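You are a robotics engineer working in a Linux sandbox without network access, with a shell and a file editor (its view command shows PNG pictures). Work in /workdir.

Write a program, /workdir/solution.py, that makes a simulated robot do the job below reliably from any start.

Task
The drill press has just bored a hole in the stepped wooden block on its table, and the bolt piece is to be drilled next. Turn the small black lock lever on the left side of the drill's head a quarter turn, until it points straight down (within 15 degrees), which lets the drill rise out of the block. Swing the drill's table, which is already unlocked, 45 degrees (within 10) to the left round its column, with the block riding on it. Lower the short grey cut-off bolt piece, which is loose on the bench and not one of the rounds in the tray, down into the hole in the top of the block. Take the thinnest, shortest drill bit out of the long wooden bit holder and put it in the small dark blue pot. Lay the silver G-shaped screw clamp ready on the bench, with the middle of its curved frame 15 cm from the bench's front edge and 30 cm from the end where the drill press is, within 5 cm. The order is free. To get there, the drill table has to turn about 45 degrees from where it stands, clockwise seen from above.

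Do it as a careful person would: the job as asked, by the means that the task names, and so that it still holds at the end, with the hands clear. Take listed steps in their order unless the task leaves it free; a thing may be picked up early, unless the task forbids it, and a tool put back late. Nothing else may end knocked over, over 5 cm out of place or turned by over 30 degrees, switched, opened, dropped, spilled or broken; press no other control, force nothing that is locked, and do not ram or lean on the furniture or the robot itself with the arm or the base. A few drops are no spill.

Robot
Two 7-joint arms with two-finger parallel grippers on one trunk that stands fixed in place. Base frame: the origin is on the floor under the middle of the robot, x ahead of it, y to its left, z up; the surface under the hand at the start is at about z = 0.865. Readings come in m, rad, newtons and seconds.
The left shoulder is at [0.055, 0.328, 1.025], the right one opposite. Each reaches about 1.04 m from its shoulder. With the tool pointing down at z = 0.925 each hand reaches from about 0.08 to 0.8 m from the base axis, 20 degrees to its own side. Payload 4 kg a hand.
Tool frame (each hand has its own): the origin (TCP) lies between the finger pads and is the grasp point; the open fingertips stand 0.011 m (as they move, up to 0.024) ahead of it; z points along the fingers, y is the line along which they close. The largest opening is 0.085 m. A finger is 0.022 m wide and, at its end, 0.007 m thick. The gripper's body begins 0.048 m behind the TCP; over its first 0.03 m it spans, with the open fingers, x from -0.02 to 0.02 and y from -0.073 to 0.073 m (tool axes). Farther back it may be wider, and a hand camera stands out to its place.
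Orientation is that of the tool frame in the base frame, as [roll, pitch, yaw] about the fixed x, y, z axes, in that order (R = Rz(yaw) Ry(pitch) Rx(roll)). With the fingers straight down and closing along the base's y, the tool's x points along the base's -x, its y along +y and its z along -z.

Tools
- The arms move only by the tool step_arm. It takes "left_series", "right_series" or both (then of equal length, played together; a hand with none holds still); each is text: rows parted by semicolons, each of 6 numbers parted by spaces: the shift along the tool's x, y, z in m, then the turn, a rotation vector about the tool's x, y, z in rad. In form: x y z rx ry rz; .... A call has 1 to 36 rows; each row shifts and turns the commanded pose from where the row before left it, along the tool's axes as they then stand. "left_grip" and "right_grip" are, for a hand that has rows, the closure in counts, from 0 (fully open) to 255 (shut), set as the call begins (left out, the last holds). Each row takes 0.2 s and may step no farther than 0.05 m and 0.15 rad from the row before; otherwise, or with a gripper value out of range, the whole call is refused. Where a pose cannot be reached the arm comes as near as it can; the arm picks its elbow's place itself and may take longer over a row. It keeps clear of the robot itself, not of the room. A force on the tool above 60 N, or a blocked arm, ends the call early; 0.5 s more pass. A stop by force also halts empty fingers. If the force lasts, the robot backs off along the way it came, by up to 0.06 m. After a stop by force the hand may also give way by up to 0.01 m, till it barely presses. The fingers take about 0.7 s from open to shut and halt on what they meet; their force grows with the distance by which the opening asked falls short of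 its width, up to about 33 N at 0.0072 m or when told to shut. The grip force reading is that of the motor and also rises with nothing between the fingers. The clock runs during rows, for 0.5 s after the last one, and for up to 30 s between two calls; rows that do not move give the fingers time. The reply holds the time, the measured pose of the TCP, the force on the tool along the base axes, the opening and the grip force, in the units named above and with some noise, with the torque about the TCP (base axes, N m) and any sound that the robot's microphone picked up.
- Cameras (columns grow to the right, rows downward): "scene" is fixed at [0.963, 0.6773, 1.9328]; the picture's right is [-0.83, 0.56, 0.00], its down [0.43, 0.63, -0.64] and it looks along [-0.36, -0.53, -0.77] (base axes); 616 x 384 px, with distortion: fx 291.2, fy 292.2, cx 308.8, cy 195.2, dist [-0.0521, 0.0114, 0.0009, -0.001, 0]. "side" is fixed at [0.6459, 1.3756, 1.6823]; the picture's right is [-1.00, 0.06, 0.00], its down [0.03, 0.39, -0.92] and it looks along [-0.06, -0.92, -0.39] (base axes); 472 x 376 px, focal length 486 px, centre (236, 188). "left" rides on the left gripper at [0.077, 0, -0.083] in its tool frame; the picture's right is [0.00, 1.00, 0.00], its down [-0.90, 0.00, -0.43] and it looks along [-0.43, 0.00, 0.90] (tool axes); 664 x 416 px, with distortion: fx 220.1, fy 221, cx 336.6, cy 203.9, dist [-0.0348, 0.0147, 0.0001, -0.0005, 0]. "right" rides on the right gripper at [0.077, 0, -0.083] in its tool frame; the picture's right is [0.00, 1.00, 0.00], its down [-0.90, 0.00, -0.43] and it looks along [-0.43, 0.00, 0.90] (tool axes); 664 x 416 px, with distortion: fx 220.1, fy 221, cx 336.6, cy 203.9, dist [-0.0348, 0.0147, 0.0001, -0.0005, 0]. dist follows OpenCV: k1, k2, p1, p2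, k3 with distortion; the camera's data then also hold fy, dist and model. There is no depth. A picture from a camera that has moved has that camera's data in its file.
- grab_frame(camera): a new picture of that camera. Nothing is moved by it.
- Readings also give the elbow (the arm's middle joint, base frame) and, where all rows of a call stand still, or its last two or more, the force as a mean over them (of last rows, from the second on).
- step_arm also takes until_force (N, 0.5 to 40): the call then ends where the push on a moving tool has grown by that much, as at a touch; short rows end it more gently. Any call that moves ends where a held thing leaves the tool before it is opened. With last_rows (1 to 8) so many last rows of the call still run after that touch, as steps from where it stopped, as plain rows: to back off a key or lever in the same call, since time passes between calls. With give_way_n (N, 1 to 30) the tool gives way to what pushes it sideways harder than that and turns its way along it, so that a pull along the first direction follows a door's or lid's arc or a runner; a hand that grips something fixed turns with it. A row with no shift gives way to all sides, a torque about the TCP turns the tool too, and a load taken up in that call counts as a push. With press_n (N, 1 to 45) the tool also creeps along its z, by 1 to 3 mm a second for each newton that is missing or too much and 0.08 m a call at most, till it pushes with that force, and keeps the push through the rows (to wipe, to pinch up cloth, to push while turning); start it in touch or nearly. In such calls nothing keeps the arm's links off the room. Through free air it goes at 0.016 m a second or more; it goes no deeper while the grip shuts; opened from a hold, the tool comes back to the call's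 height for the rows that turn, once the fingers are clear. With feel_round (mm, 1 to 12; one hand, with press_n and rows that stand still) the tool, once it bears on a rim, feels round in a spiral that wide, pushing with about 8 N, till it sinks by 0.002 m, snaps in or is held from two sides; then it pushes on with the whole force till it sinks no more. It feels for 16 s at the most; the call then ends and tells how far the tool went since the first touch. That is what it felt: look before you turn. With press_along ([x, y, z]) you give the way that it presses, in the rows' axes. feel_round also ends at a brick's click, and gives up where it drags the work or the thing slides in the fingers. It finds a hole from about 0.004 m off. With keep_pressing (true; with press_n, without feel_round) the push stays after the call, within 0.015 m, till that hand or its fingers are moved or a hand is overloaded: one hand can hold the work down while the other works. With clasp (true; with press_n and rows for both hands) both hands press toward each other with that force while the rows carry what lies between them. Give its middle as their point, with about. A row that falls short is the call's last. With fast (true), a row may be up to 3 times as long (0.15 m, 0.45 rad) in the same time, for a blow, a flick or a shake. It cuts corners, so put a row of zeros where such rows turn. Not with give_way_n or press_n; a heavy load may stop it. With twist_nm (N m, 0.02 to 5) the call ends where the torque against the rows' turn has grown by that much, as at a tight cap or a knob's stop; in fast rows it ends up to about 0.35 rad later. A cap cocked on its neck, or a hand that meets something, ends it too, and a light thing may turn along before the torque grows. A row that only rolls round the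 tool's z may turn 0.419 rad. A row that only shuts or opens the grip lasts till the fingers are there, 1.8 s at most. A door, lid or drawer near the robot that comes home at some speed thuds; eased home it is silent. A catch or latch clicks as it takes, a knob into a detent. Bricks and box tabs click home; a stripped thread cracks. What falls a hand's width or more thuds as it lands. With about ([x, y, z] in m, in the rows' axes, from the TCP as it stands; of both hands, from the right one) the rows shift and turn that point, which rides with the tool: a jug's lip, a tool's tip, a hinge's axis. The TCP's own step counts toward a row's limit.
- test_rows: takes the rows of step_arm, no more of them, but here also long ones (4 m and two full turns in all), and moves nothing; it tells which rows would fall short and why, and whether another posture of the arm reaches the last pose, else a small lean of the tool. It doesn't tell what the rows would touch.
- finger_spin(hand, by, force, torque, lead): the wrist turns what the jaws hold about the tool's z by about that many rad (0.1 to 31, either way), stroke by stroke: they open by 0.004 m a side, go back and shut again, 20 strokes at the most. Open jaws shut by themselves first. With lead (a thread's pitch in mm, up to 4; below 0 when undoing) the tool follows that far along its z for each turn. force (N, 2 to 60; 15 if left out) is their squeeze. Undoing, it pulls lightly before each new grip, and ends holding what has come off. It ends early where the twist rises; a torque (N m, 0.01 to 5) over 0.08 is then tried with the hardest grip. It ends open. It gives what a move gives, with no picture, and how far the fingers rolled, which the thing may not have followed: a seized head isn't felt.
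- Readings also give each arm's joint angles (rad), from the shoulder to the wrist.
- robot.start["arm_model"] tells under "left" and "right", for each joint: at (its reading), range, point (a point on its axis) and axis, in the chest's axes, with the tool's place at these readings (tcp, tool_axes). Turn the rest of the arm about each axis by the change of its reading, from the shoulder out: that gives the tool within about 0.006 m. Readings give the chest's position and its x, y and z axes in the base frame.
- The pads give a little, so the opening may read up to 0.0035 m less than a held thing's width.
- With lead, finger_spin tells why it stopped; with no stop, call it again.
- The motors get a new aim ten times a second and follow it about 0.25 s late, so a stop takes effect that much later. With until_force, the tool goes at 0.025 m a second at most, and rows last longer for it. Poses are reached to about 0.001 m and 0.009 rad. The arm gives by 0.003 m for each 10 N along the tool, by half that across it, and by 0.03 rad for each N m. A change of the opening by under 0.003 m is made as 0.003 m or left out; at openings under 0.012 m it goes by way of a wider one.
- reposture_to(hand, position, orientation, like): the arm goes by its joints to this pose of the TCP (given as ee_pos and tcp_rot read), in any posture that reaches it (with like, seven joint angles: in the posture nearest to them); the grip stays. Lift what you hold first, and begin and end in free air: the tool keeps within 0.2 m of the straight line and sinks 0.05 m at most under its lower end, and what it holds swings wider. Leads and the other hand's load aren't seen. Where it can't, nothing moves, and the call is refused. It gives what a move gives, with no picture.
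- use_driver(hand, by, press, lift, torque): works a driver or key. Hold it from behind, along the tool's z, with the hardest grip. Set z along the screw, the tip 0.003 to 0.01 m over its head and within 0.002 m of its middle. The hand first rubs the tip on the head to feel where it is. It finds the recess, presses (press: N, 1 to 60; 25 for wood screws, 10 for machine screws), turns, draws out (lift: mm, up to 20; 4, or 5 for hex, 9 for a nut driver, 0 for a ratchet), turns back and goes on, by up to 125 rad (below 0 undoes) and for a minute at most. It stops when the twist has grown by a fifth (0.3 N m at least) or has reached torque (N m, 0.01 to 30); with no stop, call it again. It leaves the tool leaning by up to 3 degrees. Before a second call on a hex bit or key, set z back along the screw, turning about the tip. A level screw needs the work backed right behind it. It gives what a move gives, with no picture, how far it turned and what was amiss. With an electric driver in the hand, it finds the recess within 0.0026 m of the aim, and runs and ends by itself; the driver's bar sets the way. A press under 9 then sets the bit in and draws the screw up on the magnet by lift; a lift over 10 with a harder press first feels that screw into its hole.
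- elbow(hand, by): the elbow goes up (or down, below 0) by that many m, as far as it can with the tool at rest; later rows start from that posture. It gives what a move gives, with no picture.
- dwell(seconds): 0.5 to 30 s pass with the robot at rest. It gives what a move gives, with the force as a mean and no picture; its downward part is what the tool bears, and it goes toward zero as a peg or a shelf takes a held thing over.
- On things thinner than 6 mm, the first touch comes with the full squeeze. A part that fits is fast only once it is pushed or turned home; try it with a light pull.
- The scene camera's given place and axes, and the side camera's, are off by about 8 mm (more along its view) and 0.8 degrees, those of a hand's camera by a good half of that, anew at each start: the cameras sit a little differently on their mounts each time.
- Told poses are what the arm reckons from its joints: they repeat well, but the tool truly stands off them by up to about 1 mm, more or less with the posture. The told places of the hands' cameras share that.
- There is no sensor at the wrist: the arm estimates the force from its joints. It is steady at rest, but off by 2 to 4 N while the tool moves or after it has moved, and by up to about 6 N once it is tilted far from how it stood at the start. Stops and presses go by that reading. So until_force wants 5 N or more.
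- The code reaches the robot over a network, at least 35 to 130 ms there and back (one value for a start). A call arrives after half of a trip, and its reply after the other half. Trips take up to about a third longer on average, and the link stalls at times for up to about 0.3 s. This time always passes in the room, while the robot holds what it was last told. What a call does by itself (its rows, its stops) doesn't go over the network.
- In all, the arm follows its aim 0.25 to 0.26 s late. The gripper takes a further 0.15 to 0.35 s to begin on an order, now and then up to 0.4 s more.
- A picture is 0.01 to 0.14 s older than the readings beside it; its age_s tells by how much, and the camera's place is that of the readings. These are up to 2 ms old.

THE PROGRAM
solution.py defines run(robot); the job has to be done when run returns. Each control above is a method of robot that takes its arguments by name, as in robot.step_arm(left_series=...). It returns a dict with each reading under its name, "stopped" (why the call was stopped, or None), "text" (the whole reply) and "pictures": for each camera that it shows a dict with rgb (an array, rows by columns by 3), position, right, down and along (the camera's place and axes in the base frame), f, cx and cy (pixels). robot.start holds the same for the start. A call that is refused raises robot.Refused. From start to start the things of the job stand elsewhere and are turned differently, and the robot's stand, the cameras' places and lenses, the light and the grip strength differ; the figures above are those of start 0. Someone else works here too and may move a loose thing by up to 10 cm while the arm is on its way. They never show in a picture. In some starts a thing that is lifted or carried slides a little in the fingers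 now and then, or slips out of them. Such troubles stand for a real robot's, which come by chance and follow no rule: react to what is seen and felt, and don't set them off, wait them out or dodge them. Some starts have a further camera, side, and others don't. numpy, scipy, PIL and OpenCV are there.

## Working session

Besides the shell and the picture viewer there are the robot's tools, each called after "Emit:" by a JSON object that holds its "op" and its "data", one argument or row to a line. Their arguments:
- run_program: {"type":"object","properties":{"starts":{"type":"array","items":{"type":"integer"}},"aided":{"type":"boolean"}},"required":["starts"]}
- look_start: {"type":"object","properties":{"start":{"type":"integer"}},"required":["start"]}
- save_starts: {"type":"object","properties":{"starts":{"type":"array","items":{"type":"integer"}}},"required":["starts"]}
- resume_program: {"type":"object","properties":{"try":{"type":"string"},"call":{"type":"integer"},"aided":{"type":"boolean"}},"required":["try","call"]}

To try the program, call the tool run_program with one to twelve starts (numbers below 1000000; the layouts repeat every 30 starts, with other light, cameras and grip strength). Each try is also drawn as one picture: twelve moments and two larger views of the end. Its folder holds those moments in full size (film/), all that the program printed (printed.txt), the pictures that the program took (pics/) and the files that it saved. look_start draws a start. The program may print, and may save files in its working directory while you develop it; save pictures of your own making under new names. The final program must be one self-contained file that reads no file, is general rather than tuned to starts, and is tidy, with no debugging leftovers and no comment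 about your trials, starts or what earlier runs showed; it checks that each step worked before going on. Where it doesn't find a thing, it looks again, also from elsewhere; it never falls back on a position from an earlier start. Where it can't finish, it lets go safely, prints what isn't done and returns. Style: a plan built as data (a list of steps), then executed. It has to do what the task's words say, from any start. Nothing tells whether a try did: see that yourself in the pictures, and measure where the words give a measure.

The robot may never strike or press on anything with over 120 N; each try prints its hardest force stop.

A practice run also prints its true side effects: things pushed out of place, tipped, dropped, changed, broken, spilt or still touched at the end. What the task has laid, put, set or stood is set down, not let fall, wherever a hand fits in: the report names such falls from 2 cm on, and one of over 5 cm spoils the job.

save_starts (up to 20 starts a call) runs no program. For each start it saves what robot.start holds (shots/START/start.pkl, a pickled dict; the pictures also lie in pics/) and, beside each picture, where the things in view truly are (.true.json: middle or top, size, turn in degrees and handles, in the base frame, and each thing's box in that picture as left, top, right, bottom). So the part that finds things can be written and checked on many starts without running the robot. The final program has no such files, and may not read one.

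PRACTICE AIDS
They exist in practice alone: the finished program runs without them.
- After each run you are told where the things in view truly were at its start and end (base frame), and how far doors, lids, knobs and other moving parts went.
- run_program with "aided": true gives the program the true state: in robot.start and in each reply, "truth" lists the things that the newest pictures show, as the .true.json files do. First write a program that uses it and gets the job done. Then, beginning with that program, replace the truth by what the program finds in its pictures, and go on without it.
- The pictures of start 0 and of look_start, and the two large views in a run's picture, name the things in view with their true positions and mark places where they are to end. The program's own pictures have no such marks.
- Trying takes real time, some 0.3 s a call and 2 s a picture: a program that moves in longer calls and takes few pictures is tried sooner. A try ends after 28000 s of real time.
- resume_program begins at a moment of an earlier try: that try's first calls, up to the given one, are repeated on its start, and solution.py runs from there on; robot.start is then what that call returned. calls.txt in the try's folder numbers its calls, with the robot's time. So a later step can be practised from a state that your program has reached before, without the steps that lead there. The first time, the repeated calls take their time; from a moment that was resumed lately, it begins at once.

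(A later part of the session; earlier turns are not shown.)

```bash
cd /workdir && cat p2_cell.py p3_cam.py p4_fit.py
```

```text
class Cell:
    """The robot, its newest readings, and the solids that its arms keep clear of."""

    def __init__(self, robot):
        self.robot = robot
        self.reading = robot.start
        self.arms = {hand: Arm(self, hand) for hand in HANDS}
        self.parked = set()
        self.room = {hand: [rod(Frame(at_height(arm.chain.points[0], 0)), 0.06, 0, arm.shoulder[2] + 0.06)]
                     for hand, arm in self.arms.items()}
        trunk = Frame(np.zeros(3))
        self.room["mast"] = [rod(trunk.moved((-0.02, 0, 0)), 0.045, 0, 1.8),
                             Solid(trunk, (-0.13, -0.13, 1.56), (0.16, 0.13, 1.85))]

    def call(self, control, **arguments):
        reply = getattr(self.robot, control)(**arguments)
        if "t" in reply:
            self.reading = reply
        return reply

    def park(self, arm):
        """Get an arm out to its own side, clear of the bench and of the other arm's work."""
        if arm not in self.parked:
            arm.reach([Way([(arm.shoulder + out * heading(arm.side * swing) + 0.15 * UP, aim(arm.side * azimuth, pitch))])
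                       for out, swing, azimuth, pitch in product((0.45, 0.55), (45, 55), (20, 50), (50, 70))], margin=0.03)
            self.parked.add(arm)

    def use(self, arm):
        """Make room for an arm to work."""
        self.park(arm.other)
        self.parked.discard(arm)
        return arm

    def choose(self, *tasks):
        """Make room for the arm that suits all of these tasks best; each is a list of ways and its limits."""
        costs = {}
        for arm in self.arms.values():
            best = [arm.rank(ways, alone=True, **limits)[:1] for ways, limits in tasks]
            if all(best):
                costs[arm] = sum(ways[0].cost for ways in best) + 0.4 * (arm in self.parked)
        if not costs:
            raise Trouble("neither arm finds a clear way")
        return self.use(min(costs, key=costs.get))


# ---------------------------------------------------------------- pictures

class Mount:
    """How a hand camera truly sits (a shift and a turn in its own axes), and how it shows the bench's wood."""

    def __init__(self):
        self.error = np.zeros(6)
        self.wood = None
        self.shots, self.matches = [], []

    def add(self, shot):
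        """Keep a shot, and correct the camera's place by the grain that it shares with earlier ones."""
        if self.wood is None:
            self.wood = wood_tint(shot)
        if len(self.matches) < 40:
            partners = sorted(self.shots, key=lambda old: norm(old.place - shot.place))
            for old in [old for old in partners if norm(old.place - shot.place) > 0.03][:4]:
                pixels = match_on_bench(old, shot)
                if len(pixels[0]) >= 8:
                    self.matches.append((old, shot, *pixels))
            if self.matches and self.matches[-1][1] is shot:
                self.calibrate()
        self.shots.append(shot)

    def calibrate(self):
        def misfit(values):
            self.error, z = values[:6], BENCH_HEIGHT + values[6]
            gaps = [(a.on_level(u, z) - b.on_level(v, z))[:, :2].ravel() for a, b, u, v in self.matches]
            return np.r_[np.concatenate(gaps) / 0.001, values / ([0.003] * 3 + [0.005] * 3 + [0.0002])]

        self.error = least_squares(misfit, np.r_[self.error, 0], loss="soft_l1", x_scale=0.001).x[:6]


class Shot:
    """A hand camera's picture, with the camera's lens and place."""

    def __init__(self, picture, mount, tool, opening, blockers=()):
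        self.rgb = np.asarray(picture["rgb"], np.float32)
        self.mount, self.tool, self.opening, self.blockers = mount, tool, opening, blockers
        self.told_place = np.array(picture["position"], float)
        told = np.stack([picture["right"], picture["down"], picture["along"]], 1)
        self.told_axes = Rotation.from_matrix(told).as_matrix()
        self.focal = np.array([picture["f"], picture.get("fy", picture["f"])], float)
        self.centre = np.array([picture["cx"], picture["cy"]], float)
        self.lens = np.array(picture.get("dist", np.zeros(5)), float)

    place = property(lambda self: self.told_place + self.told_axes @ self.mount.error[:3])
    axes = property(lambda self: self.told_axes @ turn(self.mount.error[3:]))

    def distort(self, flat):
        k1, k2, p1, p2, k3 = self.lens
        x, y = flat[..., 0], flat[..., 1]
        r2 = x * x + y * y
        radial = 1 + r2 * (k1 + r2 * (k2 + r2 * k3))
        return np.stack([x * radial + 2 * p1 * x * y + p2 * (r2 + 2 * x * x),
                         y * radial + 2 * p2 * x * y + p1 * (r2 + 2 * y * y)], -1)

    def project(self, points):
        """Pixels (column, row) of points; far outside the picture for points behind the camera."""
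        local = (np.asarray(points, float) - self.place) @ self.axes
        flat = np.where(local[..., 2:] > 0.005, local[..., :2] / np.maximum(local[..., 2:], 0.005), 3.0)
        return self.distort(np.clip(flat, -3, 3)) * self.focal + self.centre

    def rays(self, pixels):
        target = (np.asarray(pixels, float) - self.centre) / self.focal
        flat = target
        for _ in range(8):
            flat = flat + target - self.distort(flat)
        return unit(np.concatenate([flat, np.ones_like(flat[..., :1])], -1)) @ self.axes.T

    def on_level(self, pixels, z):
        """Where the rays through these pixels meet the level z."""
        rays = self.rays(pixels)
        return self.place + rays * ((z - self.place[2]) / np.minimum(rays[..., 2:], -1e-3))

    def from_tool(self, points):
        return self.tool[0] + np.asarray(points, float) @ self.tool[1].T

    @cached_property
    def free(self):
        """1 where the hand's own parts and the other arm leave the view free, else 0."""
        half, tip = self.opening / 2, fingertip_reach(self.opening)
        parts = [corners((-0.0115, 0.0115), (half - 0.0005, half + 0.008), (tip + 0.001, tip - 0.04)),
                 corners((-0.01, 0.01), (half + 0.004, half + 0.015), (tip - 0.005, tip - 0.045)),
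                 np.vstack([corners((-0.02, 0.02), (half, half + 0.03), (tip - 0.042,)),
                            corners((-0.02, 0.024), (0.004 + 0.3 * half, 0.078), (-0.066,))]),
                 corners((-0.03, 0.04), (0, 0.03), (-0.068, -0.075))]
        mask = np.ones(self.rgb.shape[:2], np.float32)
        for part, side in product(parts, (1, -1)):
            pixels = self.project(self.from_tool(part * [1, side, 1]))
            cv2.fillConvexPoly(mask, cv2.convexHull(np.round(pixels).astype(np.int32)), 0)
        for centre, radius in self.blockers:
            if (centre - self.place) @ self.axes[:, 2] > radius + 0.01:
                pixels = self.project(centre + radius * unit(corners(*[(-2, -1, 1, 2)] * 3)))
                cv2.fillConvexPoly(mask, cv2.convexHull(np.round(pixels).astype(np.int32)), 0)
        return cv2.erode(mask, np.ones((3, 3)), borderValue=0)

    @cached_property
    def light(self):
        """Logarithm of the brightness."""
        return np.log(self.rgb.mean(2) + 8)

    @cached_property
    def tint(self):
        """Logarithms of red to green and of green to blue, less those of the bench's wood."""
        colour = np.log(cv2.GaussianBlur(self.rgb, (0, 0), 0.6) + 4)
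        return colour[..., :2] - colour[..., 1:] - self.mount.wood

    @cached_property
    def grey(self):
        """0 for the colour of the bench's wood, near 1 for things without colour, more for blue."""
        return -self.tint.sum(2) / (0.75 * self.mount.wood.sum())

    steel = cached_property(lambda self: np.clip((self.grey - 0.2) / 0.5, 0, 1))
    blue = cached_property(lambda self: np.clip((self.grey - 1.25) / 0.3, 0, 1))
    red = cached_property(lambda self: np.clip((self.tint[..., 0] - 0.04) / 0.08, 0, 1) * (self.light > 3.3))

    @cached_property
    def wood(self):
        """How much a pixel looks like the bare bench, from 0 to 1."""
        off = np.hypot(self.tint[..., 0] / 0.16, np.minimum(self.tint[..., 1], 0) / 0.24)
        return np.exp(-off ** 4) * np.clip((self.light - 3.3) / 0.5, 0, 1)

    @cached_property
    def bright_wood(self):
        """Like wood, but without the bench's shaded sides."""
        usual = np.median(self.light[self.wood > 0.9]) if self.wood.max() > 0.9 else 0.0
        return self.wood * np.clip((self.light - usual + 0.8) / 0.3, 0, 1).astype(np.float32)

    @cached_property
    def dark(self):
        """How much darker a small spot is than all that surrounds it, from 0 to 1."""
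        disc = cv2.getStructuringElement(cv2.MORPH_ELLIPSE, (27, 27))
        return np.clip(cv2.morphologyEx(cv2.GaussianBlur(self.light, (0, 0), 1), cv2.MORPH_BLACKHAT, disc) / 0.9, 0, 1)

    @cached_property
    def edges(self):
        """Products xx, xy, yy of the slopes of brightness and tint."""
        layers = cv2.GaussianBlur(np.dstack([self.light, 0.8 * self.tint * np.clip(self.light - 3, 0, 1)[..., None]]),
                                  (0, 0), 0.7)
        x, y = (cv2.Scharr(layers, -1, *order, scale=1 / 32) for order in ((1, 0), (0, 1)))
        return np.dstack([(x * x).sum(2), (x * y).sum(2), (y * y).sum(2)])

    def sample(self, image, points):
        """The image's values where these points show, and whether they are in view."""
        pixels = self.project(points).astype(np.float32)
        shape, count = pixels.shape[:-1], pixels.size // 2
        pixels = np.resize(pixels, (count // 1024 + 1, 1024, 2))
        values, seen = (cv2.remap(layer, pixels, None, cv2.INTER_LINEAR) for layer in (image, self.free))
        return (values.reshape(-1, *image.shape[2:])[:count].reshape(shape + image.shape[2:]),
                (seen.ravel()[:count] > 0.99).reshape(shape))


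def wood_tint(shot):
    """The most common tint among the bright, warm pixels of a picture of the bench."""
    colour = np.log(cv2.GaussianBlur(shot.rgb, (0, 0), 1.5) + 4)
    tint = (colour[..., :2] - colour[..., 1:])[(shot.free > 0) & (colour[..., 0] > 4.2)]
    warm = tint[tint.sum(1) > 0.5]
    if len(warm) < 2000:
        raise Trouble("a hand's camera shows no wooden bench")
    return np.median(warm, 0).astype(np.float32)


def match_on_bench(first, second):
    """Pixel pairs at which two shots show the same spot of the bench's grain."""
    spacing, z = 0.0015, BENCH_HEIGHT
    middle = (first.place + second.place) / 2
    points = lattice(middle - (0.3, 0.5, 0), middle + (0.55, 0.5, 0), spacing, z)
    images, usable = [], np.ones(points.shape[:2], bool)
    for shot in (first, second):
        light, seen = shot.sample(shot.light, points)
        detail = cv2.GaussianBlur(light, (0, 0), 1.3) - cv2.GaussianBlur(light, (0, 0), 7)
        images.append(np.clip(128 + 900 * detail, 0, 255).astype(np.uint8))
        steep = (shot.place[2] - z) / norm(points - shot.place) > 0.5
        usable &= cv2.blur((seen & steep & (shot.sample(shot.wood, points)[0] > 0.3)).astype(np.float32), (45, 45)) > 0.96
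    spots = cv2.goodFeaturesToTrack(images[0], 150, 0.01, 14, mask=usable.astype(np.uint8), blockSize=15)
    if spots is None:
        return np.zeros((0, 2)), np.zeros((0, 2))
    moved = cv2.calcOpticalFlowPyrLK(*images, spots, None, winSize=(29, 29), maxLevel=2)[0]
    spots, moved = spots[:, 0], moved[:, 0]
    alike = np.array([cv2.matchTemplate(cv2.getRectSubPix(images[0], (29, 29), a), cv2.getRectSubPix(images[1], (29, 29), b),
                                        cv2.TM_CCOEFF_NORMED)[0, 0] for a, b in zip(spots, moved)]) > 0.7
    return tuple(shot.project(points[0, 0] + spacing * np.c_[at[alike, ::-1], np.zeros(alike.sum())])
                 for shot, at in ((first, spots), (second, moved)))


# ---------------------------------------------------------------- finding shapes in pictures
#
# A pattern tells how a thing looks. It is a list of (layer, weight, points): the points, given in the
# thing's frame, show where that layer of a Shot is 1 if the weight is positive, and 0 if it is negative.

def evidence(shots, layer, points):
    """From 1 where all the shots show the layer at these points to -1 where none does; near shots count more."""
    total, weights = 0.0, 0.0
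    for shot in shots:
        values, seen = shot.sample(getattr(shot, layer), points)
        weight = seen * np.minimum(0.16 / ((points - shot.place) ** 2).sum(-1), 2)
        total, weights = total + weight * (2 * values - 1), weights + weight
    return total / np.maximum(weights, 0.5)


def search(shots, pattern, middle, reach, spacing, yaws=(0.0,), count=1):
    """The best places for a pattern within reach (in x and y) of the middle, as pairs of score and frame."""
    half = int(max(norm(points[:, :2]).max() for _, _, points in pattern) / spacing) + 2
    margin = np.array(reach) + half * spacing
    ground = lattice(middle[:2] - margin, middle[:2] + margin, spacing, middle[2])
    whole = sum(abs(weight) for _, weight, _ in pattern)
    levels = {}
    for layer, weight, points in pattern:
        for z in set(points[:, 2]):
            levels.setdefault((layer, z), []).append((weight / whole / len(points), points[points[:, 2] == z]))
    scores = np.zeros((len(yaws), *ground.shape[:2]), np.float32)
    for (layer, z), parts in levels.items():
        image = evidence(shots, layer, ground + z * UP).astype(np.float32)
        for score, yaw in zip(scores, yaws):
            kernel = np.zeros((2 * half + 1, 2 * half + 1), np.float32)
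            for weight, points in parts:
                cells = np.round(points @ about_up(yaw).T / spacing).astype(int) + half
                np.add.at(kernel, (cells[:, 0], cells[:, 1]), weight)
            score += cv2.filter2D(image, -1, kernel, borderType=cv2.BORDER_CONSTANT)
    scores, ground = scores[:, half:-half, half:-half], ground[half:-half, half:-half]
    best = scores.max(0)
    peaks = np.argwhere(best == ndimage.maximum_filter(best, int(0.03 / spacing)))
    peaks = sorted(map(tuple, peaks), key=lambda at: -best[at])[:count]
    return [(float(best[at]), Frame(ground[at], float(yaws[scores[:, at[0], at[1]].argmax()]))) for at in peaks]


def visible_edges(shot, solids, screens=()):
    """Points on the solids' edges that nothing hides from this shot, and the normals of those edges in it."""
    points, directions = (np.vstack(part) for part in zip(*(solid.outline(shot.place) for solid in solids)))
    sight = points[:, None] + unit(shot.place - points)[:, None] * np.geomspace(0.003, 0.3, 24)[:, None]
    hidden = norm(sight - points[:, None]) < norm(shot.place - points)[:, None]
    hidden &= np.min([solid.distance(sight) for solid in (*solids, *screens)], 0) < -0.001
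    shown = ~hidden.any(1) & shot.sample(shot.light, points)[1]
    along = shot.project(points[shown] + 1e-4 * directions[shown]) - shot.project(points[shown])
    return points[shown], unit(along[:, ::-1] * [1, -1] + 1e-9)


def edge_strength(shot, points, normals):
    """How clearly an edge with these normals runs through each of the points, from 0 to 1."""
    products = shot.sample(shot.edges, points)[0]
    x, y = normals.T
    slope = np.sqrt(np.maximum((products * np.c_[x * x - y * y, 4 * x * y, y * y - x * x]).sum(-1), 0))
    return slope / (slope + 0.08)


def climb(score, spread, rounds=10, count=120):
    """The change, of about this spread in each part, that scores best, and its score."""
    random, best, spread = np.random.default_rng(0), np.zeros(len(spread)), np.array(spread, float)
    for done in range(rounds):
        trials = best + spread * random.normal(size=(count * (1 if done else 4), len(spread)))
        trials[0] = best
        values = score(trials)
        elite = trials[np.argsort(-values)[:8]]
        best, spread = elite[0], 0.3 * spread + 0.6 * np.sqrt(((elite - elite[0]) ** 2).mean(0))
    return best, float(values.max())


def fit(shots, frame, spread, solids=(), pattern=(), screens=()):
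    """Shift and turn a frame till the edges of the solids on it, and its pattern, match the shots.

    The spread tells how far off x, y, z and yaw may be. Gives the score, 1 at most, and the new frame.
    """
    views = [(shot, *visible_edges(shot, solids, screens)) for shot in shots] if solids else []
    whole = sum(abs(weight) for _, weight, _ in pattern) + bool(solids)

    def score(changes):
        turns = np.swapaxes(turn(np.radians(changes[:, 3:]) * UP), 1, 2)

        def carry(points):
            return (points - frame.origin) @ turns + frame.origin + changes[:, None, :3]

        total = np.zeros(len(changes))
        for shot, points, normals in views:
            total += edge_strength(shot, carry(points), normals).sum(1) / max(sum(len(view[1]) for view in views), 10)
        for layer, weight, points in pattern:
            total += weight * evidence(shots, layer, carry(frame.to_base(points))).mean(1)
        return total / whole

    change, value = climb(score, spread)
    return value, Frame(frame.origin + change[:3], frame.yaw + change[3], frame.lean)


def sharpness(shots, solids, screens=()):
    """How well the edges of solids show in the shots, from 0 to 1."""
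    strengths = [edge_strength(shot, *visible_edges(shot, solids, screens)) for shot in shots]
    return float(np.concatenate(strengths).sum() / max(sum(map(len, strengths)), 10))


@dataclass
class Kind:
    """How to know a thing: its pattern, its solids in a frame, and the least scores that these must reach."""
    pattern: list
    solids: object
    least_pattern: float
    least_edges: float
    spacing: float
    yaws: tuple = (0.0,)

    def candidates(self, shots, middle, reach, count=4, yaw=0.0):
        """The likeliest frames within reach of the middle, each with how far it passes the least scores."""
        found = []
        yaws = yaw + np.array(self.yaws)
        spread = (self.spacing, self.spacing, 0, 2.0 * (len(yaws) > 1))
        for _, frame in search(shots, self.pattern, middle, np.broadcast_to(reach, 2), self.spacing, yaws, count):
            score, frame = fit(shots, frame, spread, pattern=self.pattern)
            surplus = [score - self.least_pattern]
            if self.solids:
                edges, frame = fit(shots, frame, spread, self.solids(frame))
                surplus.append(edges - self.least_edges)
            found.append((min(surplus) + 0.1 * sum(surplus), frame))
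        return sorted(found, key=lambda pair: -pair[0])
```

```bash
cd /workdir && cat p5_things.py p6_job.py
```

```text
# ---------------------------------------------------------------- the things on the bench

# The bench's frame stands at its front corner by the drill, with x toward the wall and y along its front edge.
BENCH_SIZE = (0.9, 1.44)
BENCH = Kind([("bright_wood", 2, rectangle((0.003, 0.003), (0.015, 0.6), 0, 0.006)),
              ("bright_wood", -2, rectangle((-0.015, 0.003), (-0.003, 0.6), 0, 0.006)),
              ("bright_wood", 2, rectangle((0.003, 0.003), (0.3, 0.015), 0, 0.006)),
              ("bright_wood", -2, rectangle((0.003, -0.015), (0.3, -0.003), 0, 0.006))],
             None, 0.6, 0, 0.005, range(-20, 21, 2))


def bench_room(frame):
    depth, length = BENCH_SIZE
    return {"bench": [Solid(frame, (0, 0, -1), (depth, length, 0))],
            "clutter": [Solid(frame, (0, 0, -1), (depth, length, 0.035))],
            "wall": [Solid(frame, (depth, -2, -1), (2, 3, 2)), Solid(frame, (depth - 0.14, 0.85, 0), (2, 3, 0.6))]}


def drill_foot(frame):
    """The base plate and the column, in a frame at the column's foot that is turned like the bench's."""
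    return [Solid(frame, (-0.235, -0.087, 0), (0.056, 0.087, 0.031), 0.02), rod(frame, 0.023, 0, 0.4)]


def drill_table(frame):
    """The table, in a frame at the column's foot that turns with it."""
    return [Solid(frame, (-0.216, -0.082, 0.111), (-0.047, 0.082, 0.122))]


def drill_head(frame):
    """The head, its belt cover, spring cap and lever hub, and the column, in a frame at the lock lever's pivot."""
    return [Solid(frame, (-0.046, -0.105, -0.007), (0.184, -0.021, 0.085), 0.008),
            Solid(frame, (-0.045, -0.126, 0.091), (0.334, 0.0, 0.146), 0.038),
            rod(frame.moved((0.049, 0, 0.028), 90, 90), 0.023, -0.019, -0.005),
            rod(frame.moved(yaw=90, lean=90), 0.0075, -0.018, 0.009),
            rod(frame.moved(COLUMN_FROM_LEVER), 0.023, 0.2, 0.385)]


def drill_fittings(frame):
    """The buttons, cover knob, feed handles, motor, chuck and drill, in the head's frame."""
    return [Solid(frame, (-0.062, -0.105, -0.007), (0, -0.028, 0.09)), Solid(frame, (0.095, 0, 0.11), (0.125, 0.03, 0.145)),
            Solid(frame, (-0.085, -0.195, -0.13), (0.18, -0.105, 0.19)), rod(frame.moved((0.272, -0.063, 0)), 0.06, -0.08, 0.09),
            rod(frame.moved(QUILL_FROM_LEVER), 0.022, -0.15, 0), rod(frame.moved(QUILL_FROM_LEVER), 0.005, -0.22, 0)]


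def lock_lever(frame, angle):
    """The lever, in the head's frame, when it is turned down from level by this angle."""
    along = frame.moved(yaw=180, lean=90 + angle)
    return [rod(along, 0.007, 0.028, 0.06), rod(along, 0.0035, 0.006, 0.028)]


def block(frame):
    """The stepped block, in a frame at the mouth of its hole."""
    return [Solid(frame, (-0.025, -0.079, -0.046), (0.025, 0.092, -0.024)),
            Solid(frame, (-0.025, -0.029, -0.024), (0.025, 0.032, 0))]


COLUMN_FROM_LEVER = np.array([0.142, -0.063, -0.405])
QUILL_FROM_LEVER = np.array([0.012, -0.063, 0])
BLOCK_TOP = 0.168
HOLE = [("dark", 1, np.vstack([circle(0.0015, 0, 6), circle(0.0037, 0)])), ("dark", -1, circle(0.0066, 0, 24))]
DRILL = Kind([("steel", 1.5, rectangle((-0.225, -0.06), (0.045, 0.07), 0.015, 0.01)),
              ("steel", 2.5, stroke([(-0.227, -0.06), (-0.227, 0.074), (0.04, 0.078)], 0.015)),
              ("steel", -3, stroke([(-0.252, -0.07), (-0.252, 0.102), (0.04, 0.102)], 0.015)),
              ("steel", -1, stroke([(-0.265, -0.07), (-0.265, 0.115), (0.04, 0.115)], 0.015))],
             lambda frame: drill_foot(frame) + drill_table(frame), 0.6, 0.25, 0.006, range(-30, 31, 3))

# The holder's frame stands under its thinnest bit. Its row of bits runs along -y: slot, width and length.
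BITS = ((0, 0.003, 0.061), (1, 0.004, 0.075), (2, 0.005, 0.086), (3, 0.006, 0.093), (4, 0.007, 0.109),
        (5, 0.008, 0.117), (7, 0.010, 0.133), (8, 0.011, 0.142))
BIT_FOOT, BIT_SPACING = 0.008, 0.034


def holder(frame):
    return [Solid(frame, (-0.027, -0.297, 0), (0.027, 0.025, 0.031))] + [
        rod(frame.moved((0, -BIT_SPACING * slot, BIT_FOOT)), width / 2, 0.023, length) for slot, width, length in BITS[1:]]


HOLDER = Kind([("red", 3, rectangle((-0.025, -0.29), (0.025, 0.02), 0.015, 0.005)),
               ("red", -2, stroke([(0.045, 0.04), (0.045, -0.312), (-0.045, -0.312), (-0.045, 0.04), (0.045, 0.04)], 0.015)),
               ("red", -0.5, rectangle((-0.02, 0.033), (0.02, 0.05), 0.015)),
               ("red", -0.5, rectangle((-0.02, -0.322), (0.02, -0.305), 0.015))],
              lambda frame: holder(frame)[:1], 0.4, 0.2, 0.006, range(-90, 90, 5))

POT_RADIUS, POT_HEIGHT, POT_FLOOR = 0.026, 0.05, 0.007
POT = Kind([("steel", 3, np.vstack([circle(0.008, 0.05, 6), circle(0.019, 0.05)])), ("blue", -1.5, circle(0.015, 0.05)),
            ("steel", -3, circle(0.04, 0.035, 24)), ("blue", -1.5, circle(0.045, 0.025)), ("blue", 2, circle(0.024, 0.005))],
           lambda frame: [rod(frame, POT_RADIUS, 0, POT_HEIGHT)], 0.3, 0.4, 0.004)

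BOLT_RADIUS, BOLT_LENGTH = 0.00475, 0.027
BOLT = Kind([("steel", 3, circle(0.002, BOLT_LENGTH, 6)), ("steel", -2, circle(0.010, BOLT_LENGTH)),
             ("steel", -1, circle(0.018, BOLT_LENGTH)), ("steel", -1, circle(0.012, 0))],
            lambda frame: [rod(frame, BOLT_RADIUS, 0, BOLT_LENGTH)], 0.75, 0.35, 0.002)

# The clamp's frame stands in the middle of its G, with x toward the spine and the screw's handle toward -y.
CLAMP_BOW = [(-0.04, -0.067), (-0.02, -0.069), (0.015, -0.072), (0.034, -0.06), (0.039, -0.03),
             (0.039, 0.03), (0.034, 0.06), (0.015, 0.072), (-0.02, 0.069), (-0.04, 0.065)]
CLAMP_SCREW = [(-0.037, -0.01), (-0.037, -0.15)]
CLAMP = Kind([("steel", 1.5, stroke(CLAMP_BOW, 0.016)), ("steel", 1, stroke(CLAMP_SCREW, 0.016)),
              ("steel", 1, stroke([(0.029, -0.055), (0.029, 0.055), (0.046, 0.04), (0.046, -0.04)], 0.016)),
              ("steel", -1.5, stroke([(-0.02, -0.051), (0.018, -0.051), (0.018, 0.051), (-0.04, 0.051)], 0.016)),
              ("steel", -1.5, stroke([(-0.02, -0.088), (0.025, -0.088), (0.058, -0.05), (0.058, 0.05), (0.025, 0.088),
                                      (-0.04, 0.086)], 0.016)),
              ("steel", -0.5, stroke([(-0.05, -0.09), (-0.05, -0.135), (-0.024, -0.135), (-0.024, -0.09)], 0.016))],
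             None, 0.6, 0, 0.004, range(-180, 180, 5))


def clamp(frame):
    return [Solid(frame, (-0.048, -0.08, 0), (0.05, 0.08, 0.025), 0.015), Solid(frame, (-0.045, -0.16, 0), (-0.03, 0, 0.02)),
            Solid(frame, (-0.078, -0.156, 0), (0.003, -0.144, 0.02))]


# ---------------------------------------------------------------- the job

TABLE_TURN = 45.0
CLAMP_GOAL = (0.15, 0.30, 0.0)
SURVEY = {"left": (((0.42, 0.65, 0), 0.45, 0, 75), ((0.25, 0.45, 0), 0.33, -30, 85), ((0.62, 0.42, 0), 0.38, -20, 60),
                   ((0.62, 0.70, 0), 0.36, 5, 60)),
          "right": (((0.28, 0.25, 0), 0.40, 15, 75), ((0.22, 0.42, 0), 0.33, 45, 80), ((0.47, 0.14, 0.05), 0.34, -35, 55))}
SHAPES = {"drill": lambda frame: drill_foot(frame) + [rod(frame, 0.04, 0, 0.16)],
          "table": lambda frame: drill_table(frame) + [Solid(frame, (-0.14, -0.03, 0.085), (0.09, 0.03, 0.12))],
          "head": lambda frame: drill_head(frame) + drill_fittings(frame), "block": block, "holder": holder,
          "bit": lambda frame: [rod(frame, BITS[0][1] / 2, 0, BITS[0][2])],
          "pot": POT.solids, "bolt": BOLT.solids, "clamp": clamp}
KINDS = {"holder": HOLDER, "pot": POT, "bolt": BOLT, "clamp": CLAMP}


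@dataclass
class Hold:
    """How a slim thing sits in the fingers: its lower end and the way to that end, in the tool's axes."""
    tip: np.ndarray
    axis: np.ndarray

    def pose(self, point, azimuth, tilt=0.0):
        """The tool's pose that has the lower end at this point and the thing upright, but for the tilt."""
        axes = aim(azimuth, np.degrees(np.arctan2(self.axis[2], -self.axis[0])) + tilt)
        return point - axes @ self.tip, axes

    def balls(self, length, radius):
        return np.array([[*(self.tip - along * self.axis), radius] for along in np.arange(radius, length, 0.008)])


def upright_hold(pad, height, pitch):
    """The hold on an upright thing whose axis passes through this point of the pads at this height over its foot."""
    axis = -UP @ aim(0, pitch)
    return Hold(np.array(pad) + height * axis, axis)


def backed(pose, distance):
    return pose[0] - distance * pose[1][:, 2], pose[1]


def raised(pose, height):
    return pose[0] + height * UP, pose[1]


class Job:
    """What is known of the things on the bench, and the steps of the job."""

    def __init__(self, robot):
        self.cell = Cell(robot)
        self.at = {}
        self.surveys = []
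        self.lever_angle = 0.0
        self.table_start = 0.0

    def note(self, name, frame):
        """Keep where a thing is, so that the arms stay clear of it."""
        self.at[name] = frame
        self.cell.room[name] = SHAPES[name](frame)

    def solids(self, *names):
        return [solid for name in names for solid in self.cell.room.get(name, ())]

    # ------------------------------------------------------------ looking

    def find_bench(self):
        shots = [arm.look() for arm in self.cell.arms.values()]
        for y in (-0.45, -0.2, None):
            surplus, bench = BENCH.candidates(shots, np.array([0.3, -0.4, BENCH_HEIGHT]), (0.2, 0.45), 1)[0]
            if surplus > 0:
                break
            if y is None:
                raise Trouble("the bench's corner is not to be seen")
            self.cell.room["bench"] = [Solid(Frame(np.zeros(3)), (0.2, -2, 0), (2, 2, BENCH_HEIGHT + 0.1)),
                                       Solid(Frame(np.zeros(3)), (0.5, -2, 0), (2, 2, 2))]
            shots.append(self.cell.arms["right"].observe(vantages(np.array([0.25, y, BENCH_HEIGHT]), 0.45, 90, 85)))
        self.at["bench"], self.surveys = bench, shots
        self.cell.room.update(bench_room(bench), head=[Solid(bench, (0.32, -0.1, 0), (0.9, 0.25, 0.6))],
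                              holder=[Solid(bench, (0.6, 0.4, 0), (0.9, 1.0, 0.15))])

    def survey(self):
        """Look the bench over with both hands, and note the drill and the loose things."""
        bench = self.at["bench"]
        for hand, views in SURVEY.items():
            arm = self.cell.use(self.cell.arms[hand])
            self.surveys += [arm.observe(vantages(bench.to_base(target), *view)) for target, *view in views]
        bench = self.at["bench"] = fit(self.surveys, bench, (0.005, 0.005, 0, 1), pattern=BENCH.pattern)[1]
        self.cell.room.update(bench_room(bench))
        surplus, drill = DRILL.candidates(self.surveys, bench.to_base((0.55, 0.15, 0)), (0.25, 0.2), 2, bench.yaw)[0]
        if surplus < 0:
            raise Trouble("the drill press is not to be seen")
        self.note("drill", drill)
        self.note_head(drill)
        self.note("table", drill)
        self.note("block", drill.moved(QUILL_FROM_LEVER - COLUMN_FROM_LEVER).moved((0, 0, BLOCK_TOP - 0.405)))
        for name in KINDS:
            self.note(name, self.sightings(name, self.surveys, *self.whole_bench())[0][1])

    def whole_bench(self):
        half = np.array(BENCH_SIZE) / 2
        return self.at["bench"].to_base((*half, 0)), half

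    def note_head(self, frame):
        """Note the head by a frame at the column's foot that is turned like it."""
        self.note("head", frame.moved(-COLUMN_FROM_LEVER))
        self.cell.room["lever"] = lock_lever(self.at["head"], self.lever_angle)

    def sightings(self, name, shots, middle, reach):
        """Where a loose thing may be, the likeliest first; no place on or in another thing counts."""
        found = KINDS[name].candidates(shots, at_height(middle, BENCH_HEIGHT), reach, 8 if np.max(reach) > 0.05 else 1)
        others = self.solids("drill", "wall", *(other for other in KINDS if other != name and other in self.at))
        free = [pair for pair in found if all(solid.distance(pair[1].origin + 0.01 * UP) > 0.004 for solid in others)]
        return free or [(-1.0, found[0][1])]

    def views_of(self, arm, target, distance=0.27):
        azimuth = bearing(target - arm.shoulder)
        return [arm.observe(vantages(target, distance, azimuth + aside, 68)) for aside in (22, -22)]

    def seek(self, name, arm=None):
        """Find a loose thing from close by: where it last was, else wherever new pictures of the bench suggest."""
        for places in (lambda: [self.at[name]], lambda: self.suggestions(name)):
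            for frame in places():
                target = at_height(frame.origin, BENCH_HEIGHT + 0.02)
                looker = arm or self.cell.choose((vantages(target, 0.27, 0, 68), {}))
                surplus, frame = self.sightings(name, self.views_of(looker, target), target, 0.14)[0]
                if surplus > 0:
                    return self.note(name, frame)
        raise Trouble(f"the {name} is not to be seen")

    def suggestions(self, name):
        return [frame for _, frame in self.sightings(name, self.surveys, *self.whole_bench())[:3]]

    def close_in(self, arm, name, ways_for, move, **limits):
        """Go to the start of a way to a loose thing, till the thing is seen to be still there; give that way."""
        for _ in range(5):
            planned = self.at[name]
            way = move(ways_for(planned), **limits)
            surplus, frame = self.sightings(name, [arm.look()], planned.origin, 0.012)[0]
            if surplus > 0 and abs(wrap(frame.yaw - planned.yaw)) < 5:
                self.note(name, frame)
                return Way([(place + frame.origin - planned.origin, axes) for place, axes in way.poses], note=way.note)
            self.seek(name, arm)
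        raise Trouble(f"the {name} does not stay where it was seen")

    # ------------------------------------------------------------ the lock lever

    def lever_ways(self):
        head, ways = self.at["head"], []
        for slant, pitch in product((25, 10, -10, 38), (10, 25, 0)):
            axes = aim(head.yaw - 90 + slant, pitch)
            poses = [self.lever_pose(axes, angle) for angle in np.linspace(self.lever_angle - 14, 92, 10)]
            ways.append(Way([backed(poses[0], 0.07), *poses], abs(slant - 15) / 30 + abs(pitch - 10) / 30))
        return ways

    def lever_pose(self, axes, angle):
        """The pose at which the shut fingers lie on the lever's handle when it is turned down by this angle."""
        along = self.at["head"].moved(yaw=180, lean=90 + angle)
        return backed((along.to_base((-0.017, 0, 0.046)), axes), 0.013)

    def see_head(self):
        """Measure the head's place, the lever's angle and the chuck's height; give the arm that looked."""
        target = self.at["head"].to_base((0, -0.01, -0.02))
        views = [vantages(target, distance, self.at["head"].yaw + azimuth, pitch, 0.5)
                 for distance, azimuth, pitch in ((0.26, -52, 14), (0.22, -80, 22))]
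        arm = self.cell.choose((views[1], {}), (self.lever_ways(), dict(opening=0, touch=("lever",))))
        arm.grip(FULL_OPENING)
< truncated lines 279-288 >
...arm

    def turn_lever(self):
        arm = self.see_head()
        arm.grip(0)
        way = arm.reach(self.lever_ways(), opening=0, touch=("lever",))
        axes = way.poses[0][1]
        arm.glide(*way.poses[1:3])
        reply = arm.glide(*way.poses[3:], pace=0.004, contact=True)
        lag = self.lever_pose(axes, 92)[0] - arm.place
        if not reply["stopped"] and norm(lag) > 0.003:
            arm.shift(lag, pace=0.002, contact=True)
        front = self.at["head"].axes @ (-1, 0, 0)
        arm.shift(0.03 * front, contact=True)
        self.lever_angle = 90
        self.note_head(self.at["head"].moved(COLUMN_FROM_LEVER))
        arm.glide(backed((arm.place, axes), 0.07))

    def lever_is_down(self):
        self.see_head()
        return self.lever_angle >= 82 and self.collar > -0.07

    # ------------------------------------------------------------ the table

    def table_angle(self):
        return self.at["drill"].yaw - self.at["table"].yaw

    def turn_table(self, angle):
        """Note the table at this angle, with the block riding on it."""
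        old, new = self.at["table"], self.at["drill"].moved(yaw=-angle)
        riding = self.at["block"]
        self.note("block", new.moved(old.to_local(riding.origin), riding.yaw - old.yaw))
        self.note("table", new)

    def see_table(self, arm):
        """Measure the table's angle and the place of the block on it."""
        target = self.at["block"].origin
        azimuth = self.at["table"].yaw / 2 - 30
        shots = [arm.observe(vantages(target, distance, azimuth + aside, pitch, 0.6))
                 for distance, aside, pitch in ((0.24, 10, 50), (0.17, -10, 72))]
        drill, screens = self.at["drill"], self.solids("head")
        self.turn_table(max(np.arange(-6, 66, 1.0), key=lambda a: sharpness(shots, drill_table(drill.moved(yaw=-a)), screens)))
        frame = self.at["block"]
        for spread in (0.008, 0.002):
            score, frame = fit(shots, frame, (spread, spread, 0, 400 * spread), block(frame), screens=screens)
        if score < 0.35:
            raise Trouble("the block is not to be made out on the table")
        self.note("block", frame)
        return shots

    def push_ways(self, goal):
        """Ways to push the table's edge round with shut fingers."""
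        start, drill = self.table_angle(), self.at["drill"]
        side, ways = (-1 if goal > start else 1), []
        for slant, follow, pitch in product((15, 0, 30, -15), (0.8, 0.4), (35, 50)):
            poses = []
            for angle in np.linspace(start + 5 * side, goal, 8):
                axes = aim(drill.yaw - start - side * slant - follow * (angle - start), pitch)
                poses.append(backed((drill.moved(yaw=-angle).to_base((-0.198, 0.094 * side, 0.116)), axes), 0.016))
            ways.append(Way([backed(poses[0], 0.07), *poses], abs(slant - 15) / 30 + (0.8 - follow), side))
        return ways

    def push_table(self, goal):
        limits = dict(opening=0, touch=("table",))
        arm = self.cell.choose((self.push_ways(goal), limits))
        arm.grip(0)
        way = arm.reach(self.push_ways(goal), **limits)
        arm.glide(way.poses[1])
        arm.glide(*way.poses[2:], pace=0.005, until_force=40, contact=True)
        self.turn_table(goal)
        arm.shift(0.012 * way.note * self.at["table"].axes[:, 1], contact=True)
        arm.glide(backed((arm.place, arm.axes), 0.07))
        arm.grip(FULL_OPENING)
        self.see_table(arm)

    def measure_table(self):
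        self.see_table(self.cell.choose((vantages(self.at["block"].origin, 0.2, -35, 60), {})))
        self.table_start = self.table_angle()

    def swing_table(self):
        self.push_table(self.table_start + TABLE_TURN)

    def table_is_swung(self):
        return abs(self.table_angle() - self.table_start - TABLE_TURN) < 5

    # ------------------------------------------------------------ taking and setting down

    def take(self, arm, name, width):
        """Shut the fingers on a thing that is about this wide."""
        if not 0.6 * width < arm.grip(0) + 0.001 < 1.3 * width + 0.002:
            arm.grip(width + 0.02)
            arm.glide(backed((arm.place, arm.axes), 0.06))
            raise Trouble(f"the fingers missed the {name}")
        del self.cell.room[name]

    def let_go(self, arm, opening):
        arm.grip(opening)
        arm.load = np.zeros((0, 4))
        arm.shift(0.03 * UP, contact=True)

    def bare_spots(self, near):
        """Places near by where the bench is bare, the nearest first."""
        spots = lattice(near - 0.3, near + 0.3, 0.03, BENCH_HEIGHT).reshape(-1, 3)
        around = spots[:, None] + np.vstack([circle(0.015, 0, 6), circle(0.04, 0)])
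        good = evidence(self.surveys, "wood", around).mean(1) > 0.85
        good &= self.at["bench"].to_local(spots)[:, :2].min(1) > 0.12
        for solid in self.solids("drill", "wall", "holder", "pot", "clamp"):
            good &= solid.distance(spots) > 0.07
        good &= norm((spots - self.at["drill"].origin)[:, :2]) > 0.3
        return sorted(spots[good], key=lambda spot: norm(spot - near))

    # ------------------------------------------------------------ the bolt piece

    def bolt_ways(self, frame):
        ways = []
        for azimuth, pitch in product(range(-165, 181, 15), (50, 62)):
            grasp = upright_hold((-0.009, 0, 0.0215), 0.0175, pitch).pose(frame.origin, azimuth)
            ways.append(Way([backed(grasp, 0.07), grasp, raised(grasp, 0.03)],
                            abs(wrap(azimuth + 35)) / 120 + (pitch - 50) / 20))
        return ways

    def hole_ways(self, hold):
        mouth = self.at["block"].origin
        return [Way([hold.pose(mouth + 0.025 * UP - 0.03 * heading(azimuth), azimuth), hold.pose(mouth + 0.004 * UP, azimuth),
                     hold.pose(mouth - 0.013 * UP, azimuth)], note=azimuth) for azimuth in range(-165, 181, 15)]

    def pick_bolt(self, *later):
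        limits = dict(opening=0.035, touch=("bolt", "bench", "clutter"))
        arm = self.cell.choose((self.bolt_ways(self.at["bolt"]), limits), *later)
        arm.grip(0.035)
        way = self.close_in(arm, "bolt", self.bolt_ways, arm.reach, **limits)
        arm.glide(way.poses[1], pace=0.012)
        surplus, frame = self.sightings("bolt", [arm.look()], self.at["bolt"].origin, 0.006)[0]
        if surplus < -0.15:
            arm.glide(way.poses[0])
            raise Trouble("the bolt is not between the fingers")
        hold = Hold((frame.origin - arm.place) @ arm.axes * (1, 0, 1), -UP @ arm.axes)
        self.take(arm, "bolt", 2 * BOLT_RADIUS)
        arm.load = hold.balls(BOLT_LENGTH, BOLT_RADIUS)
        arm.shift(0.05 * UP, pace=0.015)
        return arm, hold

    def bolt_is_clear(self):
        """Whether the bolt can be taken with the table swung."""
        angle = self.table_angle()
        self.turn_table(self.table_start + TABLE_TURN)
        limits = dict(opening=0.035, touch=("bolt", "bench", "clutter"), margin=0.012, alone=True)
        clear = self.cell.arms["right"].rank(self.bolt_ways(self.at["bolt"]), **limits)
        self.turn_table(angle)
        return bool(clear)

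    def clear_bolt(self):
        """Stand the bolt where the swung table will not cover it."""
        arm, hold = self.pick_bolt()
        azimuth = bearing(arm.axes[:, 2])
        ways = [Way([hold.pose(spot + 0.05 * UP, azimuth + aside), hold.pose(spot - 0.001 * UP, azimuth + aside)],
                    0.1 * k + abs(aside) / 60, spot)
                for k, spot in enumerate(self.bare_spots(self.at["bolt"].origin)[:8]) for aside in (0, -30, 30)]
        way = arm.carry(ways, touch=("bench", "clutter"))
        arm.glide(raised(way.poses[1], 0.008), pace=0.012)
        arm.glide(way.poses[1], pace=0.001, until_force=5, contact=True)
        self.let_go(arm, 0.035)
        self.note("bolt", Frame(way.note))
        arm.shift(0.04 * UP)

    def insert_bolt(self):
        usual = upright_hold((-0.009, 0, 0.0215), 0.0175, 50)
        arm, hold = self.pick_bolt((self.hole_ways(usual), dict(opening=0.025, touch=("block",))))
        for _ in range(3):
            azimuth = arm.carry(self.hole_ways(hold), touch=("block",)).note
            shots, frame = [arm.look()], self.at["block"]
            frame = fit(shots, frame, (0.003, 0.003, 0, 1), block(frame), HOLE)[1]
            self.note("block", frame)
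            arm.glide(hold.pose(frame.origin + 0.005 * UP, azimuth), pace=0.01)
            arm.glide(hold.pose(frame.origin - 0.012 * UP, azimuth), pace=0.002, until_force=6, contact=True)
            if (frame.origin - arm.place - arm.axes @ hold.tip)[2] < 0.008:
                arm.step([np.zeros(6)] * 3, press_n=9, feel_round=5, press_along=(-UP @ arm.axes).tolist())
            if (frame.origin - arm.place - arm.axes @ hold.tip)[2] > 0.007:
                self.let_go(arm, 0.025)
                arm.glide(backed((arm.place, arm.axes), 0.04))
                return
            arm.shift(0.025 * UP, contact=True)
        raise Trouble("the bolt does not go into the hole")

    def bolt_is_in(self):
        arm = next(arm for arm in self.cell.arms.values() if arm not in self.cell.parked)
        arm.grip(FULL_OPENING)
        self.see_table(arm)
        return True

    # ------------------------------------------------------------ the drill bit

    def see_holder(self, arm):
        """Measure the holder, and tell its thin end from the other by the bits that stand in it."""
        target = self.at["holder"].to_base((0, -0.136, 0.04))
        azimuth = bearing(target - arm.shoulder)
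        shots = [arm.observe(vantages(target, 0.26, azimuth + aside, 48, 0.6)) for aside in (20, -20)]
        frame = self.sightings("holder", shots, self.at["holder"].origin, 0.3)[0][1]
        fits = [fit(shots, end, (0.003, 0.003, 0, 1), holder(end)) for end in (frame, frame.moved((0, -0.272, 0), 180))]
        score, frame = max(fits, key=lambda pair: pair[0])
        if score < 0.22:
            raise Trouble("the bit holder is not to be made out")
        self.note("holder", frame)
        self.note("bit", frame.moved((0, 0, BIT_FOOT)))

    def bit_ways(self, frame):
        hold = upright_hold((-0.002, 0, 0.014), 0.05, 42)
        grasps = [(hold.pose(frame.origin, azimuth), azimuth) for azimuth in frame.yaw + np.arange(-180, 180, 10)]
        return [Way([backed(grasp, 0.06), grasp, raised(grasp, 0.05)], note=hold) for grasp, _ in grasps]

    def pot_ways(self, hold, frame):
        foot = frame.origin + (POT_FLOOR + 0.006) * UP
        ways = []
        for azimuth, tilt in product(range(-90, 91, 15), (0, -12, 12, -22)):
            inside = hold.pose(foot - 0.025 * np.sin(np.radians(tilt)) * heading(azimuth), azimuth, tilt)
            above = raised(inside, POT_HEIGHT + 0.005)
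            ways.append(Way([(above[0] - 0.045 * heading(azimuth) + 0.01 * UP, above[1]), above, inside], abs(tilt) / 25))
        return ways

    def move_bit(self):
        arm = self.cell.choose((vantages(self.at["holder"].origin, 0.22, 0, 50), {}))
        arm.grip(FULL_OPENING)
        self.seek("pot", arm)
        self.see_holder(arm)
        arm.grip(0.022)
        way = arm.reach(self.bit_ways(self.at["bit"]), opening=0.022, touch=("bit", "clutter"))
        planned = self.at["bit"]
        shots = [arm.look()]
        score, frame = fit(shots, planned, (0.0015, 0.0015, 0, 0), [rod(planned, 0.0015, 0.023, 0.061)] + self.solids("holder"))
        self.note("bit", frame)
        hold = way.note
        arm.glide((way.poses[1][0] + frame.origin - planned.origin, way.poses[1][1]), pace=0.01)
        arm.look()
        self.take(arm, "bit", 0.003)
        arm.look()
        arm.shift(0.04 * UP, pace=0.005)
        arm.load = hold.balls(0.061, 0.003)
        arm.shift(0.03 * UP)
        arm.look()
        way = self.close_in(arm, "pot", lambda frame: self.pot_ways(hold, frame), arm.carry, touch=("pot", "bench", "clutter"))
        arm.glide(way.poses[1], pace=0.015)
        arm.glide(way.poses[2], pace=0.005, until_force=6, contact=True)
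        arm.look()
        self.let_go(arm, 0.016)
        arm.shift(0.05 * UP)
        arm.grip(FULL_OPENING)
        self.views_of(arm, self.at["pot"].origin + 0.03 * UP, 0.18)

    # ------------------------------------------------------------ the clamp

    def clamp_ways(self, frame):
        ways = []
        for side, pitch in product((90, -90), (90, 75, 60)):
            axes = aim(frame.yaw + side, pitch)
            grasp = backed((frame.to_base((0.038, -0.02, 0.004 + 0.011 * np.cos(np.radians(pitch)))), axes), 0.023)
            ways.append(Way([backed(grasp, 0.11), grasp, raised(grasp, 0.04)], (90 - pitch) / 40))
        return ways

    def clamp_target(self, yaw):
        return Frame(self.at["bench"].to_base(CLAMP_GOAL), yaw).moved((-0.012, 0, 0))

    def move_clamp(self):
        limits = dict(opening=0.05, touch=("clamp", "bench", "clutter"))
        frame = self.at["clamp"]
        arm = self.cell.choose((self.clamp_ways(frame), limits), (self.clamp_ways(self.clamp_target(frame.yaw)), limits))
        arm.grip(0.05)
        way = self.close_in(arm, "clamp", self.clamp_ways, arm.reach, **limits)
        arm.glide(way.poses[1], pace=0.015)
        frame, place, axes = self.at["clamp"], arm.place, arm.axes
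        self.take(arm, "clamp", 0.021)
        outline = frame.to_base(np.vstack([stroke(CLAMP_BOW, 0.012, 0.025), stroke(CLAMP_SCREW, 0.012, 0.025)]))
        arm.load = np.c_[(outline - place) @ axes, np.full(len(outline), 0.012)]
        arm.shift(0.045 * UP, pace=0.01)
        arm.look()
        ways = []
        for aside in (0, 20, -20, 45, -45, 70, -70):
            target = self.clamp_target(frame.yaw + aside)
            down = target.to_base(frame.to_local(place)), about_up(aside) @ axes
            ways.append(Way([raised(down, 0.045), down], abs(aside) / 30, target))
        way = arm.carry(ways, touch=("bench", "clutter"))
        arm.glide(raised(way.poses[1], 0.008), pace=0.01, contact=True)
        arm.glide(raised(way.poses[1], -0.001), pace=0.002, until_force=10, contact=True)
        self.let_go(arm, 0.05)
        self.note("clamp", way.note)
        arm.shift(0.05 * UP)
        arm.grip(FULL_OPENING)
        self.seek("clamp", arm)

    def clamp_is_laid(self):
        return norm(self.at["clamp"].origin - self.clamp_target(self.at["clamp"].yaw).origin) < 0.02

    def clear_hands(self):
        for arm in self.cell.arms.values():
            self.cell.park(arm)


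def collar_height(shot, head):
    """Height of the chuck's black collar over the lever's pivot."""
    axis = head.to_base(QUILL_FROM_LEVER)
    toward = unit(at_height(shot.place - axis, 0))
    heights = np.arange(-0.115, -0.035, 0.001)
    face = 0.02 * heading(bearing(toward) + np.linspace(-45, 45, 9))
    light = np.median(shot.sample(shot.light, axis + heights[:, None, None] * UP + face)[0], 1)
    return float(heights[ndimage.uniform_filter1d(light, 15).argmin()])
```

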